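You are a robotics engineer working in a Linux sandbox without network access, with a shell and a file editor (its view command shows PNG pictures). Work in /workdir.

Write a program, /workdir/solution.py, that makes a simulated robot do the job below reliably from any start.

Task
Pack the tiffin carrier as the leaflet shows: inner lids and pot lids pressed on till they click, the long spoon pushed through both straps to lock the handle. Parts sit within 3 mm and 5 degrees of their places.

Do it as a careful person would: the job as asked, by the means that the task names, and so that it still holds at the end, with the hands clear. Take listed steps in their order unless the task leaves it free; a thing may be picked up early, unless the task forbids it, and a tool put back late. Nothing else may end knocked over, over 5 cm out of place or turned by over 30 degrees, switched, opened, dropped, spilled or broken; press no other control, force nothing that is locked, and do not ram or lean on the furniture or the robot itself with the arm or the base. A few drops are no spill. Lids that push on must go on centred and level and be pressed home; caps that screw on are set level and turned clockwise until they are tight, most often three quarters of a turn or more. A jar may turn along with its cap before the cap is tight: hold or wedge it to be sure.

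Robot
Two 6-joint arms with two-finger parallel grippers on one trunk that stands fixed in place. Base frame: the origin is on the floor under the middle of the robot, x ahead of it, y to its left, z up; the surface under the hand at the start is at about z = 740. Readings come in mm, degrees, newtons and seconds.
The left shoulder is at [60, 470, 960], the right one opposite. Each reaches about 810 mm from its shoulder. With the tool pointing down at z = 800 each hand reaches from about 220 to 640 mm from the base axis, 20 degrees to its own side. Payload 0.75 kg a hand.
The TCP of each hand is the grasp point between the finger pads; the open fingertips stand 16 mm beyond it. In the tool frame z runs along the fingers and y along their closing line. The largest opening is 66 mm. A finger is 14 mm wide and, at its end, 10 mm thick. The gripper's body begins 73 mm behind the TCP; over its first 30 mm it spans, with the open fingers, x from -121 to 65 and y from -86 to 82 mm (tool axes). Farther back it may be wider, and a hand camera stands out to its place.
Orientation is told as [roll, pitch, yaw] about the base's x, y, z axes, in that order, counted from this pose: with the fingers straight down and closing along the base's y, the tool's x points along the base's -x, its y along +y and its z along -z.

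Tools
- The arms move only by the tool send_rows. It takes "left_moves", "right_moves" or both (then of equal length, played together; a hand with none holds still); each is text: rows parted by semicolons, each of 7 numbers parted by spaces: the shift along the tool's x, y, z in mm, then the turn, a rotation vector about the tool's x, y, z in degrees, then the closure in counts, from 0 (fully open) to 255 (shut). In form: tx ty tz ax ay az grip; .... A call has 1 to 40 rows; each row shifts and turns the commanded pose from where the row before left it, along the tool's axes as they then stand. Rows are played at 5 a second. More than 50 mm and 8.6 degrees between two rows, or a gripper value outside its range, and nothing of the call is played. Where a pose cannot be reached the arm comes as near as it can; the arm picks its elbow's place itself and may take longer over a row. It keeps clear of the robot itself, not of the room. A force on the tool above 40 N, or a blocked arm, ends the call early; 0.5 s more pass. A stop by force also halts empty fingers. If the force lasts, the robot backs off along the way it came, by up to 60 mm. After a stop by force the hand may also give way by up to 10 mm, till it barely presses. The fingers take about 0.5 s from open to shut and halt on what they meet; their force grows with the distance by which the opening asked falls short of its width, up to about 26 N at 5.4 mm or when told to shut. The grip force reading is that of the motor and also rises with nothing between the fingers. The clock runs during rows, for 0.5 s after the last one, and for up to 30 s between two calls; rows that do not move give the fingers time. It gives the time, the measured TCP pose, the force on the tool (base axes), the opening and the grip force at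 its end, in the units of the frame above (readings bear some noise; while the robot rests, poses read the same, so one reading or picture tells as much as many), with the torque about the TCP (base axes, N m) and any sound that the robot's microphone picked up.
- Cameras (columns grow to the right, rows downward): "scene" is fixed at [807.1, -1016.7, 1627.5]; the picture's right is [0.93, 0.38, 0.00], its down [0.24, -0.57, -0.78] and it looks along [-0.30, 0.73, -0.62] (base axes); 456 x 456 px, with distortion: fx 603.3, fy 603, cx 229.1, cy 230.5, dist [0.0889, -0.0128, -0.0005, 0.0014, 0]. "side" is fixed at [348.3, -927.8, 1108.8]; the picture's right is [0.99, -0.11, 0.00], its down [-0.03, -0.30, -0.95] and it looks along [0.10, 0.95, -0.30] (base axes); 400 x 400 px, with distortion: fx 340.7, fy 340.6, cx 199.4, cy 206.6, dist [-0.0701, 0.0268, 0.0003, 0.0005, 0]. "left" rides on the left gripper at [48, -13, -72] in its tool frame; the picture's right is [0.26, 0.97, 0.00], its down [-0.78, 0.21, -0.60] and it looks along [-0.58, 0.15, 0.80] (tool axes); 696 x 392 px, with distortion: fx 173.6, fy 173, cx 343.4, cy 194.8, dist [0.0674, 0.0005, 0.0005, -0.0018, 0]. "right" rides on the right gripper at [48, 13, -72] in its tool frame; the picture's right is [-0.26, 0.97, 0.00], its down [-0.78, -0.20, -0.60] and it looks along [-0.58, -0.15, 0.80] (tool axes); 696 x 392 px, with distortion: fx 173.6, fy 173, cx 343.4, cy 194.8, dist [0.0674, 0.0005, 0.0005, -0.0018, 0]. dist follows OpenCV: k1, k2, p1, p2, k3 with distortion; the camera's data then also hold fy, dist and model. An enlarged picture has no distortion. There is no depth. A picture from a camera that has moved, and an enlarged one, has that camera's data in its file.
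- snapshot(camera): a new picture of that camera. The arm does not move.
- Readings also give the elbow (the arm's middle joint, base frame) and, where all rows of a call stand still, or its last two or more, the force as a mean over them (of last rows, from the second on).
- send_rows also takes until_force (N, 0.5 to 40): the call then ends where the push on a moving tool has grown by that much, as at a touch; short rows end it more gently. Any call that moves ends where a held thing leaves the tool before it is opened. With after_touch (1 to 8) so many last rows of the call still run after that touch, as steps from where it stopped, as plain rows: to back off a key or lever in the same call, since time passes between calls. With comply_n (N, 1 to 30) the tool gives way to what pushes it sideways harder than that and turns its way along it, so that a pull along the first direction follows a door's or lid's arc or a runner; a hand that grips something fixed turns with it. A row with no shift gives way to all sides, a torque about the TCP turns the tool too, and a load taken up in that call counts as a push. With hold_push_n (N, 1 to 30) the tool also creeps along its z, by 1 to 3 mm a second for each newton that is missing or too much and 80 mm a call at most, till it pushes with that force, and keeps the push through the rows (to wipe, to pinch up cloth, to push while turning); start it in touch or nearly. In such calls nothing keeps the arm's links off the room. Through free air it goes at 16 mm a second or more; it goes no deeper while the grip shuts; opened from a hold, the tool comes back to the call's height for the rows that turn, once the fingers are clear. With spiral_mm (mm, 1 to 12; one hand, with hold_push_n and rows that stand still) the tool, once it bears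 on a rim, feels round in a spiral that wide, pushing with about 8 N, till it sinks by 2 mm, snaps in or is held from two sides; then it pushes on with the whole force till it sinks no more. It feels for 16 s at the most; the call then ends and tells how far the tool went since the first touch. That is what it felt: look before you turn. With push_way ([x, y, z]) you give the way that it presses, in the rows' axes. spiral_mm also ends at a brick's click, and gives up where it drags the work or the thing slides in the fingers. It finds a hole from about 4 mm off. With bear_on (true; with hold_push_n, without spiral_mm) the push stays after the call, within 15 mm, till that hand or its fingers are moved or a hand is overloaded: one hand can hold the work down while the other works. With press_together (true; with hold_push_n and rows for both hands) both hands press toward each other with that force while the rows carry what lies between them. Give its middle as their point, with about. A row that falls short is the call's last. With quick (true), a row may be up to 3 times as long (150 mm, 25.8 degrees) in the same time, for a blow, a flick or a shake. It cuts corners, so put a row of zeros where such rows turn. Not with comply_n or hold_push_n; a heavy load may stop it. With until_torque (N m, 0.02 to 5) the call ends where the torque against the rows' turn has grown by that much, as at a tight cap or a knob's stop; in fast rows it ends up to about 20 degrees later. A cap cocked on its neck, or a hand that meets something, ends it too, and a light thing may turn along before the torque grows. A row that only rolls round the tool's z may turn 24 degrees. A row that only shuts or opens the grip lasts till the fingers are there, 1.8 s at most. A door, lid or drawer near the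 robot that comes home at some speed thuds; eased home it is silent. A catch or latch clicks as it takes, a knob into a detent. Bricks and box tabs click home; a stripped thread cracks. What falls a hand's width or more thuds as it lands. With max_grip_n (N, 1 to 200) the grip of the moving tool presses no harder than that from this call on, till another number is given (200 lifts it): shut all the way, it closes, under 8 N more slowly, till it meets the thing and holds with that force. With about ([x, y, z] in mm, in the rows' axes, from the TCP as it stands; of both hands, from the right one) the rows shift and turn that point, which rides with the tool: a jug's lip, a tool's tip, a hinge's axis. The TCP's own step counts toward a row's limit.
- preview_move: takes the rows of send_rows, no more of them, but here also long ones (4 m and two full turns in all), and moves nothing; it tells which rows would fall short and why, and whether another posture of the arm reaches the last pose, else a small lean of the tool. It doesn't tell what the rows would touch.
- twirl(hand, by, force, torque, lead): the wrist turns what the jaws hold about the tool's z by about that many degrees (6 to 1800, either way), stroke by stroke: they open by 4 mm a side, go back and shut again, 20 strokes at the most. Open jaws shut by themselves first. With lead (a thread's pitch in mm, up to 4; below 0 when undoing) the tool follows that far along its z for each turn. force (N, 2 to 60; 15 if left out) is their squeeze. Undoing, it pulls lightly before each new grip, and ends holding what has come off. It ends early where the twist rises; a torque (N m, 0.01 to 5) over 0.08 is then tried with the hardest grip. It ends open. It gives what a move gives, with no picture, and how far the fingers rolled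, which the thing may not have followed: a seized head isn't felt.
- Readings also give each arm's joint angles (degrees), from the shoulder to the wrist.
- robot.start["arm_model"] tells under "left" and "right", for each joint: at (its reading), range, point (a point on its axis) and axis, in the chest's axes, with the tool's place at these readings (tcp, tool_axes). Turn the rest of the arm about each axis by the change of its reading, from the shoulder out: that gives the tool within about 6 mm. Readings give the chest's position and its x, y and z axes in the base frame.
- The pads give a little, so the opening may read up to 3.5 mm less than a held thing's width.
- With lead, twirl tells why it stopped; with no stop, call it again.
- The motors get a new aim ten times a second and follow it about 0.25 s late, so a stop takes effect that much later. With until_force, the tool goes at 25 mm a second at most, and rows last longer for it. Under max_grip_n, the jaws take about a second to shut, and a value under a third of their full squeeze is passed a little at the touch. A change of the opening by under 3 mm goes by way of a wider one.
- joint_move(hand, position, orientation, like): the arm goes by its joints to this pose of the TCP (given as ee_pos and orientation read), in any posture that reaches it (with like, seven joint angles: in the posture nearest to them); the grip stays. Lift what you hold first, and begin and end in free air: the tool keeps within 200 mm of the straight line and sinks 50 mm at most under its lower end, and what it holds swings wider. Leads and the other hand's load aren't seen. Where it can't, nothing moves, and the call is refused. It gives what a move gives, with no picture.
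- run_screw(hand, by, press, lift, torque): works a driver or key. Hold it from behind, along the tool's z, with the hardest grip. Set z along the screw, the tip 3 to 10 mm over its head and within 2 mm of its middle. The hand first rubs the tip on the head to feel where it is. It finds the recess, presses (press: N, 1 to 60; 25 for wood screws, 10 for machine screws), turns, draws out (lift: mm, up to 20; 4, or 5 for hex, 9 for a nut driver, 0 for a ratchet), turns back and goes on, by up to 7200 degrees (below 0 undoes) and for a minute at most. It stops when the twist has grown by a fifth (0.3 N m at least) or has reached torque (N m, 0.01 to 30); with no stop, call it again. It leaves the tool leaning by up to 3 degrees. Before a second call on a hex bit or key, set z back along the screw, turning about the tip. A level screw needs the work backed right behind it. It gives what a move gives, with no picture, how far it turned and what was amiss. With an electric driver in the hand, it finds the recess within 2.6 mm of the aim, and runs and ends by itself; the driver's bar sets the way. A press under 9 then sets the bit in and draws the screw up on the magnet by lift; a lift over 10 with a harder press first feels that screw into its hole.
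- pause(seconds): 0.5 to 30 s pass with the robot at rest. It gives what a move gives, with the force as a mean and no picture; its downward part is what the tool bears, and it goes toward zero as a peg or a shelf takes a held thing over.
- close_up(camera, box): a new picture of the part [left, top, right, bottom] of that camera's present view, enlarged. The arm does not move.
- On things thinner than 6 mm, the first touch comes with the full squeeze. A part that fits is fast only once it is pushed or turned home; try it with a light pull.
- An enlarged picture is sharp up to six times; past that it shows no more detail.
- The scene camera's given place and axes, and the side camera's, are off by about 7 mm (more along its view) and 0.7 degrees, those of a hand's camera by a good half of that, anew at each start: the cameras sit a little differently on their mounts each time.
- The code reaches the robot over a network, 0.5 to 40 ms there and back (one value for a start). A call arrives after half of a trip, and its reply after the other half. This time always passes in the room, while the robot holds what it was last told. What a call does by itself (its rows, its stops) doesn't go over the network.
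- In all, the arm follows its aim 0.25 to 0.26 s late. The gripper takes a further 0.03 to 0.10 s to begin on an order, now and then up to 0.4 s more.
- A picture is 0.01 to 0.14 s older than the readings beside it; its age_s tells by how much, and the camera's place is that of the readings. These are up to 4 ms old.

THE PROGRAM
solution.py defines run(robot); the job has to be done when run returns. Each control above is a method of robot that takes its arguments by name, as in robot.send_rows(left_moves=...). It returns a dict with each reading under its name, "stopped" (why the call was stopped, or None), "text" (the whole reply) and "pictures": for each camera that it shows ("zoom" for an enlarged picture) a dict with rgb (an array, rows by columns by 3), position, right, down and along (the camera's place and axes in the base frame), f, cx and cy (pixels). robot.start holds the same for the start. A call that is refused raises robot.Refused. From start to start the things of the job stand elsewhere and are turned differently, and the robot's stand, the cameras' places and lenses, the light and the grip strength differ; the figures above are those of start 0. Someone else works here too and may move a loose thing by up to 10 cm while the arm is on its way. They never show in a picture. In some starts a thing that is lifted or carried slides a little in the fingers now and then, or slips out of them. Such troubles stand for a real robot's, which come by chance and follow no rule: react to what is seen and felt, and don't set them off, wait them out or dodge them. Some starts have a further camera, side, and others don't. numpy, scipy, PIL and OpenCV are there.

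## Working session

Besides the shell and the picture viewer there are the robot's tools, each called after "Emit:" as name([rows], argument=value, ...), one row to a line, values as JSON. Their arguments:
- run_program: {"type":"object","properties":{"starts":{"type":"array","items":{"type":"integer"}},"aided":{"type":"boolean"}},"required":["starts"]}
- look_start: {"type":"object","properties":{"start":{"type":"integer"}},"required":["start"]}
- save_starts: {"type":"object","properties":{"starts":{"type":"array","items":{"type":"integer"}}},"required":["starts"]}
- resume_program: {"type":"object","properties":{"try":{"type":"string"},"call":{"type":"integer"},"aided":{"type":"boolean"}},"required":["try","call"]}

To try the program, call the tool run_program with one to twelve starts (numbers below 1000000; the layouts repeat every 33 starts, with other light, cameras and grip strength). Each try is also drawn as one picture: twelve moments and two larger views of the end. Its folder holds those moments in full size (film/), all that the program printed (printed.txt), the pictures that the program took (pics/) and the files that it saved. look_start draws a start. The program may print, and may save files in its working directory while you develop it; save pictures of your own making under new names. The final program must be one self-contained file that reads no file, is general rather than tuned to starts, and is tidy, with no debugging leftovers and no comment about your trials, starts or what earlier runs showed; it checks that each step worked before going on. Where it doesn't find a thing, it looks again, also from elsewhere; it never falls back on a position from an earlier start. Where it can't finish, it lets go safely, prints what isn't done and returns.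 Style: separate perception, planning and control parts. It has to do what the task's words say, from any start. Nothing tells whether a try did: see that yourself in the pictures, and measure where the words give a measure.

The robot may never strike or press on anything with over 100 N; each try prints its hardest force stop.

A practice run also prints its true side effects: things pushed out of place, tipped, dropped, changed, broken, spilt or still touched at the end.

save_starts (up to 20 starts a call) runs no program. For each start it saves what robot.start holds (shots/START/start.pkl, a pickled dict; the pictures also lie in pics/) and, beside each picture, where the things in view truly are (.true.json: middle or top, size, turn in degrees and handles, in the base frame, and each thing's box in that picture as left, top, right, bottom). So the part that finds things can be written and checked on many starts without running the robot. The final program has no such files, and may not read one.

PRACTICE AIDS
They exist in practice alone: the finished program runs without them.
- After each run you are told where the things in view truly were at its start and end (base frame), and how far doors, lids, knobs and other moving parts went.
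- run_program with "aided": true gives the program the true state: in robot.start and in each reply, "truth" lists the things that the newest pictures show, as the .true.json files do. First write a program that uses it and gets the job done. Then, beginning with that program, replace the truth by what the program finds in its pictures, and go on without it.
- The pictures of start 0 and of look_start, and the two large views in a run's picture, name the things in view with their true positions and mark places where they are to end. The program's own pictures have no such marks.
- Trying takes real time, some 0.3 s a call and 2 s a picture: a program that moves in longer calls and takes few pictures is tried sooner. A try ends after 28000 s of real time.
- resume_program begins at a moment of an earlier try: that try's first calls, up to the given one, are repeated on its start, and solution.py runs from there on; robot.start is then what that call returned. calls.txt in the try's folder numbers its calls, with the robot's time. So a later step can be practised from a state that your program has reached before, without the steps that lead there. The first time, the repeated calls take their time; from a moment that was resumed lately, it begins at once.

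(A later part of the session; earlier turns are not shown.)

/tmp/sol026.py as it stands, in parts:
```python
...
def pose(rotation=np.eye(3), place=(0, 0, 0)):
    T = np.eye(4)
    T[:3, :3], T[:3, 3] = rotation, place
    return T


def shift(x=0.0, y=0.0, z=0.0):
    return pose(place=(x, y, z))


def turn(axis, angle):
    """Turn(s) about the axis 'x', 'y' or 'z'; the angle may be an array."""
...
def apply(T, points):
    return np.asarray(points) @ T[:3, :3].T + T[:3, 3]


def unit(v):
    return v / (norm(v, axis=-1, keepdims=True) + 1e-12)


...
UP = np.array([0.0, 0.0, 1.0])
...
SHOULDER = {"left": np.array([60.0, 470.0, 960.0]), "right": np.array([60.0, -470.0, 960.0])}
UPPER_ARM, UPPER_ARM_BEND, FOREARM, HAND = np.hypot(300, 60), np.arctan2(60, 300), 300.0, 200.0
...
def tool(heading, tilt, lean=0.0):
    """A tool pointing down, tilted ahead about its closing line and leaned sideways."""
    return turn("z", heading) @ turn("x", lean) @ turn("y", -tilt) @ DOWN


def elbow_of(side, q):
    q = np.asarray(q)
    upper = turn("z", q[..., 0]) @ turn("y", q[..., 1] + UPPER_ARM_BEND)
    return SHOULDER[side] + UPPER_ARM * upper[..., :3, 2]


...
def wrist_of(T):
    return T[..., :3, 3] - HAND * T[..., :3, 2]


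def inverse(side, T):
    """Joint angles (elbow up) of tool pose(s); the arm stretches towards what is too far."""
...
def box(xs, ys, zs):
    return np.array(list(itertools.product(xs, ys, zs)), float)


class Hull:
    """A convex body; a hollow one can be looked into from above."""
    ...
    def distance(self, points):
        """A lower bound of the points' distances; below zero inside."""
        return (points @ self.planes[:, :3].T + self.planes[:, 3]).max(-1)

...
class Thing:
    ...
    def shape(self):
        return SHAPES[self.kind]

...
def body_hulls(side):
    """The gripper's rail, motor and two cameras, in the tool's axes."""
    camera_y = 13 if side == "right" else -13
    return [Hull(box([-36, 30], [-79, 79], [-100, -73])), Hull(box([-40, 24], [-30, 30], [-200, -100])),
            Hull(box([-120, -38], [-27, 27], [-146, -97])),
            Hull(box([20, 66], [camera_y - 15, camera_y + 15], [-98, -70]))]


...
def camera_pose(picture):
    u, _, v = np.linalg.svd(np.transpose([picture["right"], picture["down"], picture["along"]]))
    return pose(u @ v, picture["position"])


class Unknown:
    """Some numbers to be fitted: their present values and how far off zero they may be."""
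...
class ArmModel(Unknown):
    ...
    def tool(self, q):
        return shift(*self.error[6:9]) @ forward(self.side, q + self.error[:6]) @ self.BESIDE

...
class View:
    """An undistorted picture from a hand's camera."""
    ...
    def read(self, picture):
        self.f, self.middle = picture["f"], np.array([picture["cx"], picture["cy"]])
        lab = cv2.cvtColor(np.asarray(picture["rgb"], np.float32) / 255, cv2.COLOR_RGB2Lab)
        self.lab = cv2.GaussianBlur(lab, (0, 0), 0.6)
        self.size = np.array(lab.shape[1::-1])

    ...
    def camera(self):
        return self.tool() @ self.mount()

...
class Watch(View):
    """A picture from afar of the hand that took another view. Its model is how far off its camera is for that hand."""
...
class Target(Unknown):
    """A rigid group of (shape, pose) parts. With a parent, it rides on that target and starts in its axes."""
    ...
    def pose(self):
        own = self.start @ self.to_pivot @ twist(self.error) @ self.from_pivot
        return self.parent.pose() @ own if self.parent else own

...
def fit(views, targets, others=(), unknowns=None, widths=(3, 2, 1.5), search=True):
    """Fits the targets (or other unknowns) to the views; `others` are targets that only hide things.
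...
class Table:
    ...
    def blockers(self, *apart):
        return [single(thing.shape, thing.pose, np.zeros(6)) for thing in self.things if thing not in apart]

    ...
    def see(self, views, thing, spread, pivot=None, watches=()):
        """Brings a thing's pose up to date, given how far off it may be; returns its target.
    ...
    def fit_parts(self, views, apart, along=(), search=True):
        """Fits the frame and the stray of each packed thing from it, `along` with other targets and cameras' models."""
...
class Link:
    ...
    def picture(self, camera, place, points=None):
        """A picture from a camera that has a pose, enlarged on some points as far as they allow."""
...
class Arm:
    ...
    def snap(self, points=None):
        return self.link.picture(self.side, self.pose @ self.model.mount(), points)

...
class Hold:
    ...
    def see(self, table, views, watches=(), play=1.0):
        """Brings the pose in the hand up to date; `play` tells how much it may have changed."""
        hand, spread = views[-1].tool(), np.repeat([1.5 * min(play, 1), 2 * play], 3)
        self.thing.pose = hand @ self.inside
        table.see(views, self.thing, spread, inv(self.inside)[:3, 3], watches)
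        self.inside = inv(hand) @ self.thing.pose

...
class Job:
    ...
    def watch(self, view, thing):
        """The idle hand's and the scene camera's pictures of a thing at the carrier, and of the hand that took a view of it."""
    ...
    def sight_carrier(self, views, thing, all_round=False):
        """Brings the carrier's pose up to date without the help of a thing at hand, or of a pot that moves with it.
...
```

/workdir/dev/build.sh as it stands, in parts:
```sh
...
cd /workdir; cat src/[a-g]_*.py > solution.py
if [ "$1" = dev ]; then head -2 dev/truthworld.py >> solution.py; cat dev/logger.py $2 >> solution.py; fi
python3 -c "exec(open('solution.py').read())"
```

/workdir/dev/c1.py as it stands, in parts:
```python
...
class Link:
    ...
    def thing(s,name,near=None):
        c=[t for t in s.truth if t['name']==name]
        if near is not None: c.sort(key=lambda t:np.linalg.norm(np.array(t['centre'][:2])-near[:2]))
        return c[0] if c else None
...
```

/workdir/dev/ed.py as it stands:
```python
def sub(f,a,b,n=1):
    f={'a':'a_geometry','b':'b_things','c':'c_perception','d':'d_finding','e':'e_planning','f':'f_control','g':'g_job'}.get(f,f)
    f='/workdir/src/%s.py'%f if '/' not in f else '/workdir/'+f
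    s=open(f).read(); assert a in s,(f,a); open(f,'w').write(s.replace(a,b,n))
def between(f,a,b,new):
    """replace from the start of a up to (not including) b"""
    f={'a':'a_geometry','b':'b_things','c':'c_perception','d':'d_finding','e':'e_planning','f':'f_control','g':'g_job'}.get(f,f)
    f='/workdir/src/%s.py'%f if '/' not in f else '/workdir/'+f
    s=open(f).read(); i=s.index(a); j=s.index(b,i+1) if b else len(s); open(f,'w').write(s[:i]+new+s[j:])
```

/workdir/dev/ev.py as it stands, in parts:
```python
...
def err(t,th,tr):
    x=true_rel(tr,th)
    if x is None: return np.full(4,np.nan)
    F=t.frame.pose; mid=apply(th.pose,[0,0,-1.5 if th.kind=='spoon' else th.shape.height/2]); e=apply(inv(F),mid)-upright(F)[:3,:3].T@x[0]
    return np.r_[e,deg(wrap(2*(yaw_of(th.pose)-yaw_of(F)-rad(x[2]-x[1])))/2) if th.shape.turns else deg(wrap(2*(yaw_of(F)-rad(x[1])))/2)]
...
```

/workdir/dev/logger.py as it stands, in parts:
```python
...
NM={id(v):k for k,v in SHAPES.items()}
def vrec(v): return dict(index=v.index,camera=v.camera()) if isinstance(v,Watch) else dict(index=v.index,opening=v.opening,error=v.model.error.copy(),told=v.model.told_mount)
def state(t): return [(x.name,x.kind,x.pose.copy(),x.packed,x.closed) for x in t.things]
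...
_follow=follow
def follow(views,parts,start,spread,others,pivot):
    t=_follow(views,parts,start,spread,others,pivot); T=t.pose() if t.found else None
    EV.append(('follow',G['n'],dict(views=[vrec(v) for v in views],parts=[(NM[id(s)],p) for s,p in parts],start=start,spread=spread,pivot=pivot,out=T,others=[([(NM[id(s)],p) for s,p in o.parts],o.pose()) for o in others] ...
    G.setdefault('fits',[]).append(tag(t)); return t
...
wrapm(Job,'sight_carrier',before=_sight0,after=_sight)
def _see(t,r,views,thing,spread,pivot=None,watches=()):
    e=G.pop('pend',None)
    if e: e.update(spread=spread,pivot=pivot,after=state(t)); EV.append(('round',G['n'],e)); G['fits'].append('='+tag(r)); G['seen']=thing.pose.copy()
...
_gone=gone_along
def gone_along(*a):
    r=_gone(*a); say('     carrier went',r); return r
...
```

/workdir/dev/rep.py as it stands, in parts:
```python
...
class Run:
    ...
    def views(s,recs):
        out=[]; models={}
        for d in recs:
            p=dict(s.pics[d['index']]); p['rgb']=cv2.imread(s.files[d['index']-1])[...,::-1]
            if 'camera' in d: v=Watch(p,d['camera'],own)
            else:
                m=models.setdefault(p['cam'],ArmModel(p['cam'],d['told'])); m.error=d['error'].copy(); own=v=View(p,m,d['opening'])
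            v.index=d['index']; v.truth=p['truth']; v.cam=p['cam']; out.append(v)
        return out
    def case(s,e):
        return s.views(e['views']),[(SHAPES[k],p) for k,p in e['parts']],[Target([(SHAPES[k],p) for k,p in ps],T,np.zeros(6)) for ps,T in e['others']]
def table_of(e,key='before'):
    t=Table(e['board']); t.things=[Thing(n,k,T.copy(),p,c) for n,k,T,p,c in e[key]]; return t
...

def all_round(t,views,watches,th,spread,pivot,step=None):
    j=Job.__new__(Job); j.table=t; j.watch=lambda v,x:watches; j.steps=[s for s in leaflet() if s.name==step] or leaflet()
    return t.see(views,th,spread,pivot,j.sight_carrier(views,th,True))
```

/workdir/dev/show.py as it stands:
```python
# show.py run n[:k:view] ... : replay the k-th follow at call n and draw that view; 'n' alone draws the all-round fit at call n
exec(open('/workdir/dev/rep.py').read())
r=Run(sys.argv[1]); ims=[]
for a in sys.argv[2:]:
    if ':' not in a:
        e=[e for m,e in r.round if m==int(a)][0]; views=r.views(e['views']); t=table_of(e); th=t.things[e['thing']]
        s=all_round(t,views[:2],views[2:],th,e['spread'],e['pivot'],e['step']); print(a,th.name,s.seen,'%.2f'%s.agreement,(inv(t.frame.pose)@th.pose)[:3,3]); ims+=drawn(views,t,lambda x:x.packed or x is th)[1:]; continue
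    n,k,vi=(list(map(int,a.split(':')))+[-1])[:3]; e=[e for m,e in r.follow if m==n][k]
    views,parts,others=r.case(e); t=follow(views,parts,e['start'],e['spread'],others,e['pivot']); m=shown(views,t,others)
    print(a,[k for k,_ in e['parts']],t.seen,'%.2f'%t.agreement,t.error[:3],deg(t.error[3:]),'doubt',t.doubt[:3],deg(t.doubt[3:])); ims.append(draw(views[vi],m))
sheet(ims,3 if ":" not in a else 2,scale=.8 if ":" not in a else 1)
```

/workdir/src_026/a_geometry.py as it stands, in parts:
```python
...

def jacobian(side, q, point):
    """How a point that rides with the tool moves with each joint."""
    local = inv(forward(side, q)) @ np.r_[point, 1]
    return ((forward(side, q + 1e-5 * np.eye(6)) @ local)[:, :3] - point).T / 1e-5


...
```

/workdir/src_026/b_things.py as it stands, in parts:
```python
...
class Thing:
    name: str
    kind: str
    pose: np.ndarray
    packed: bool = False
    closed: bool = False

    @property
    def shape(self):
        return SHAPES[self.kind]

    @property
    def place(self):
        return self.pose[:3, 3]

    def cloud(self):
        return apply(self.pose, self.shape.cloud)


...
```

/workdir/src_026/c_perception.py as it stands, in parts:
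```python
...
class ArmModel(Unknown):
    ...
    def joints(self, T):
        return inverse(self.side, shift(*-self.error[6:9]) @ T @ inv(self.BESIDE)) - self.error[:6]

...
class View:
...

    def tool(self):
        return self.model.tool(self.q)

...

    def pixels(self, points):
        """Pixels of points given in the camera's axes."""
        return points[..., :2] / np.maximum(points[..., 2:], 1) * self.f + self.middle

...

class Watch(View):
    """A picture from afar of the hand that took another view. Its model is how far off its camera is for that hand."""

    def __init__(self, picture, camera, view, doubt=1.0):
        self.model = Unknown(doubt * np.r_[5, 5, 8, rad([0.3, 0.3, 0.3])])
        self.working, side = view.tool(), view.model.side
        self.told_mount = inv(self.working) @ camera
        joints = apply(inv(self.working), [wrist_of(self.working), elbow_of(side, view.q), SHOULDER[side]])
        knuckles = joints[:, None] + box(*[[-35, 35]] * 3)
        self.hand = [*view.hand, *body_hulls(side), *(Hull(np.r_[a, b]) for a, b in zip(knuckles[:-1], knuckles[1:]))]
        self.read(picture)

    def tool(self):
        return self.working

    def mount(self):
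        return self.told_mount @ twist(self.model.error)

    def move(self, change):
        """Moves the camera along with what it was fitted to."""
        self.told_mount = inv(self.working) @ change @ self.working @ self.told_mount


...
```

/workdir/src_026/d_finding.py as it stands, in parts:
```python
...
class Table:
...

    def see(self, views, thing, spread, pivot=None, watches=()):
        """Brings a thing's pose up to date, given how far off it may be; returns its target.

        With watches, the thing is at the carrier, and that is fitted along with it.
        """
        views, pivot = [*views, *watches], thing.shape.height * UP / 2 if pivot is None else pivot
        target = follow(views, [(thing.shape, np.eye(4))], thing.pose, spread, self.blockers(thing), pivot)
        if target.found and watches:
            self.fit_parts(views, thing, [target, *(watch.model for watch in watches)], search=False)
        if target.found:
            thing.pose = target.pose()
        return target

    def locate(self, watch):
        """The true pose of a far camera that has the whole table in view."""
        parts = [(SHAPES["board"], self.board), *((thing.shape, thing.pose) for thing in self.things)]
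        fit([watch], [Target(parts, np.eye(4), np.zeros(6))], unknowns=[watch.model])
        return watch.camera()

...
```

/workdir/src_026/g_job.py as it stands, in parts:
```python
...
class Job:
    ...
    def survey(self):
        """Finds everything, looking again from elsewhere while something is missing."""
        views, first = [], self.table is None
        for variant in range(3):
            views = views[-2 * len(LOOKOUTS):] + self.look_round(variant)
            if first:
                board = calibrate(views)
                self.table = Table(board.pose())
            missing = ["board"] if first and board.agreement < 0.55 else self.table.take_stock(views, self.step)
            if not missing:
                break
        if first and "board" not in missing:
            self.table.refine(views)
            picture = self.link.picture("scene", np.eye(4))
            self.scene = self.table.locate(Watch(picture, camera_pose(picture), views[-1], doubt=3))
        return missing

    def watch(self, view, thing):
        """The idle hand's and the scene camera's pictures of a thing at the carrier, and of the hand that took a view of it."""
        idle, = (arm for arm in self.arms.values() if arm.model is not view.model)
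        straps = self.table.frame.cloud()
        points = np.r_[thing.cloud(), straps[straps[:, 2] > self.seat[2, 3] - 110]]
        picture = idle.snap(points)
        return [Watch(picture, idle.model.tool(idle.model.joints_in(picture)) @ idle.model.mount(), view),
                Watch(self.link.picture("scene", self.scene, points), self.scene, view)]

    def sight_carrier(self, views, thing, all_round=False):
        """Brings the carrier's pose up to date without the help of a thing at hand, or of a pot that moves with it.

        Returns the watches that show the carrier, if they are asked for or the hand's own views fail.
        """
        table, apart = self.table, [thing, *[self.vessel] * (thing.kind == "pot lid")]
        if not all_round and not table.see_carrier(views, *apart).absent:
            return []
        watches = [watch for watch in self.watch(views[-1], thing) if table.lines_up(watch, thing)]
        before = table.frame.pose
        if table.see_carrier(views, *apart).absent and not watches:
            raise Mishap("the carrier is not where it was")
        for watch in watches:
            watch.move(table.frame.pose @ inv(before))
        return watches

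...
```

```bash
cd /workdir; cat > /tmp/e1.py <<'E'
exec(open('/workdir/dev/ed.py').read())
# geometry: reach
sub('a','''def jacobian(''','''def within_reach(side, T):
    """Tool pose(s), drawn towards the shoulder where the elbow would come near to straight."""
    w = wrist_of(T) - SHOULDER[side]
    drawn = np.array(T)
    drawn[..., :3, 3] -= unit(w) * np.maximum(norm(w, axis=-1, keepdims=True) - (UPPER_ARM + FOREARM - 6), 0)
    return drawn


def jacobian(''')
sub('c','''        return inverse(self.side, shift(*-self.error[6:9]) @ T @ inv(self.BESIDE)) - self.error[:6]''',
'''        return inverse(self.side, within_reach(self.side, shift(*-self.error[6:9]) @ T @ inv(self.BESIDE))) - self.error[:6]''')
# watches know both arms
sub('c','''    def pixels(self, points):''','''    def limbs(self):
        """The corners of the convex parts of the arm that took the picture."""
        tool_pose, side = self.tool(), self.model.side
        knuckles = np.array([wrist_of(tool_pose), elbow_of(side, self.q), SHOULDER[side]])[:, None] + box(*[[-35, 35]] * 3)
        return [*(apply(tool_pose, hull.corners) for hull in (*self.hand, *body_hulls(side))),
                *(np.r_[a, b] for a, b in zip(knuckles[:-1], knuckles[1:]))]

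    def pixels(self, points):''')
between('c','class Watch(View):','    def tool(self):\n        return self.working','''class Watch(View):
    """A picture from afar of the hand that took the first of some views; their arms hide things in it.

    Its model is how far off its camera is for that hand.
    """

    def __init__(self, picture, camera, views, doubt=1.0):
        self.model = Unknown(doubt * np.r_[5, 5, 8, rad([0.3, 0.3, 0.3])])
        self.working = views[0].tool()
        self.told_mount = inv(self.working) @ camera
        limbs = [Hull(apply(inv(self.working), corners)) for view in views for corners in view.limbs()]
        self.hand = [limb for limb in limbs if limb.distance(self.told_mount[:3, 3]) > 12]
        self.read(picture)

''')
sub('g','Watch(picture, camera_pose(picture), views[-1], doubt=3)','Watch(picture, camera_pose(picture), views[-1:], doubt=3)')
between('g','''        picture = idle.snap(points)''','    def sight_carrier','''        picture = idle.snap(points)
        views = [view, View(picture, idle.model, idle.width)]
        return [Watch(picture, views[1].camera(), views), Watch(self.link.picture("scene", self.scene, points), self.scene, views)]

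''')
between('d','def follow(','def gone_along','''def follow(views, parts, start, spread, others, pivot, guesses=()):
    """The target of some parts, fitted near a start; if they don't show there, it looks farther off and at other guesses."""
    def attempt(begin, scale):
        target = Target(parts, begin, scale * np.array(spread, float), pivot)
        fit(views, [target], others)
        return target

    near = attempt(start, 1)
    if near.found or near.seen < 20:
        return near
    far = max((attempt(begin, 1) for begin in (attempt(start, 2.5).pose(), *guesses)), key=lambda target: target.support)
    return far if far.found and far.agreement > near.agreement + 0.12 and far.support > 1.25 * near.support else near


''')
sub('c','''    @property
    def found(self):''','''    @property
    def support(self):
        return self.seen * self.agreement

    @property
    def found(self):''')
between('d','    def see(self, views, thing','    def locate','''    def see(self, views, thing, spread, pivot=None, watches=(), guesses=()):
        """Brings a thing's pose up to date, given how far off it may be; returns its target.

        With watches, the thing is at the carrier, and that is fitted along with it.
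        """
        views, pivot = [*views, *watches], thing.shape.height * UP / 2 if pivot is None else pivot
        target = follow(views, [(thing.shape, np.eye(4))], thing.pose, spread, self.blockers(thing), pivot, guesses)
        if watches and not target.absent:
            self.fit_parts(views, thing, [target, *(watch.model for watch in watches)], search=False)
        if target.found:
            thing.pose = target.pose()
        return target

''')
# dev tools
sub('dev/logger.py',"def vrec(v): return dict(index=v.index,camera=v.camera()) if isinstance(v,Watch)","def _winit(w,r,picture,camera,views,doubt=1): w.idle=[vrec(v) for v in views[1:]]\nwrapm(Watch,'__init__',after=_winit)\ndef vrec(v): return dict(index=v.index,camera=v.camera(),idle=v.idle) if isinstance(v,Watch)")
sub('dev/logger.py',"def follow(views,parts,start,spread,others,pivot):\n    t=_follow(views,parts,start,spread,others,pivot)","def follow(views,parts,start,spread,others,pivot,guesses=()):\n    t=_follow(views,parts,start,spread,others,pivot,guesses)")
sub('dev/logger.py',"def _see(t,r,views,thing,spread,pivot=None,watches=()):","def _see(t,r,views,thing,spread,pivot=None,watches=(),guesses=()):")
sub('dev/rep.py',"            if 'camera' in d: v=Watch(p,d['camera'],own)","""            if 'camera' in d:
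                if 'idle' in d: idle=s.views(d['idle'])
                elif p['cam']!='scene': idle=s.views([dict([x for x in s.stock[0][1]['views'] if s.pics[x['index']]['cam']==p['cam']][0],index=d['index'],opening=28)])
                v=Watch(p,d['camera'],[own,*idle])""")
sub('dev/rep.py',"out=[]; models={}","out=[]; models={}; idle=[]")
sub('dev/rep.py',"def all_round(t,views,watches,th,spread,pivot,step=None):","def all_round(t,views,watches,th,spread,pivot,step=None,guesses=()):")
sub('dev/rep.py',"j.sight_carrier(views,th,True))","j.sight_carrier(views,th,True),guesses)")
E
python3 /tmp/e1.py; export OMP_NUM_THREADS=1; for a in "19 933" "27 700" "12 657" "11 873" "2 716"; do set -- $a; python3 dev/show.py 026_start$1 $2; done
cat > /tmp/t7.py <<'E'
exec(open('/workdir/dev/ev.py').read().split("if __name__")[0])
r=Run('026_start11')
def guesses(hand,inside): return [hand@shift(z=6)@turn('y',a)@shift(z=-6)@inside for a in rad([5,-5,10,-10,15,-15,20,-20])]
n,e=[(n,e) for n,e in r.follow if n==639][0]; views,parts,others=r.case(e); hand=views[-1].tool()
for g in [e['start']]+guesses(hand,inv(hand)@e['start']):
    t=Target(parts,g,np.array(e['spread'],float),e['pivot']); fit(views,[t],others); print(t.seen,'%.2f'%t.agreement,apply(t.pose(),[0,0,-1.5]),end=' | ')
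print()
for n,e in r.round:
    if 640<n<730:
        views=r.views(e['views']); t=table_of(e); th=t.things[e['thing']]; hand=views[1].tool(); tr=sum((v.truth or [] for v in views),[]); t0=time.time()
        s=all_round(t,views[:2],views[2:],th,e['spread'],e['pivot'],e['step'],guesses(hand,inv(hand)@th.pose)); print(n,s.seen,'%.2f'%s.agreement,err(t,th,tr),time.time()-t0)
E
python3 /tmp/t7.py
```

```text
933 handle 511 0.77 [ -1.6   0.9 226.8]
700 handle 514 0.53 [  2.5   0.7 227.9]
657 handle 459 0.78 [ -1.   -1.2 226.9]
873 spoon 362 0.59 [ 20.3  -0.2 236.1]
716 spoon 297 0.67 [ 20.2   3.  234.4]
88 0.47 [302.   75.3 796.2] | 73 0.64 [298.3  75.7 796.2] | 92 0.39 [302.   76.4 801.8] | 55 0.65 [306.1  74.9 790.4] | 42 0.48 [293.3  75.9 819.8] | 81 0.69 [304.5  76.2 792.2] | 59 0.54 [297.9  76.2 818.5] | 37 0.62 [307.1  75.  788. ] | 56 0.48 [298.5  74.9 822.5] | 
644 362 0.56 [-1.7 -2.3 14.2  1. ] 6.100435972213745
650 334 0.56 [-1.  -2.5 13.8  0.8] 6.745833396911621
675 276 0.64 [-3.5 -7.7  8.4  2.1] 4.010416030883789
700 338 0.43 [-3.   1.6 16.   2.5] 5.901540040969849
725 336 0.49 [-2.6  0.8 17.4  0.4] 6.9085869789123535
```

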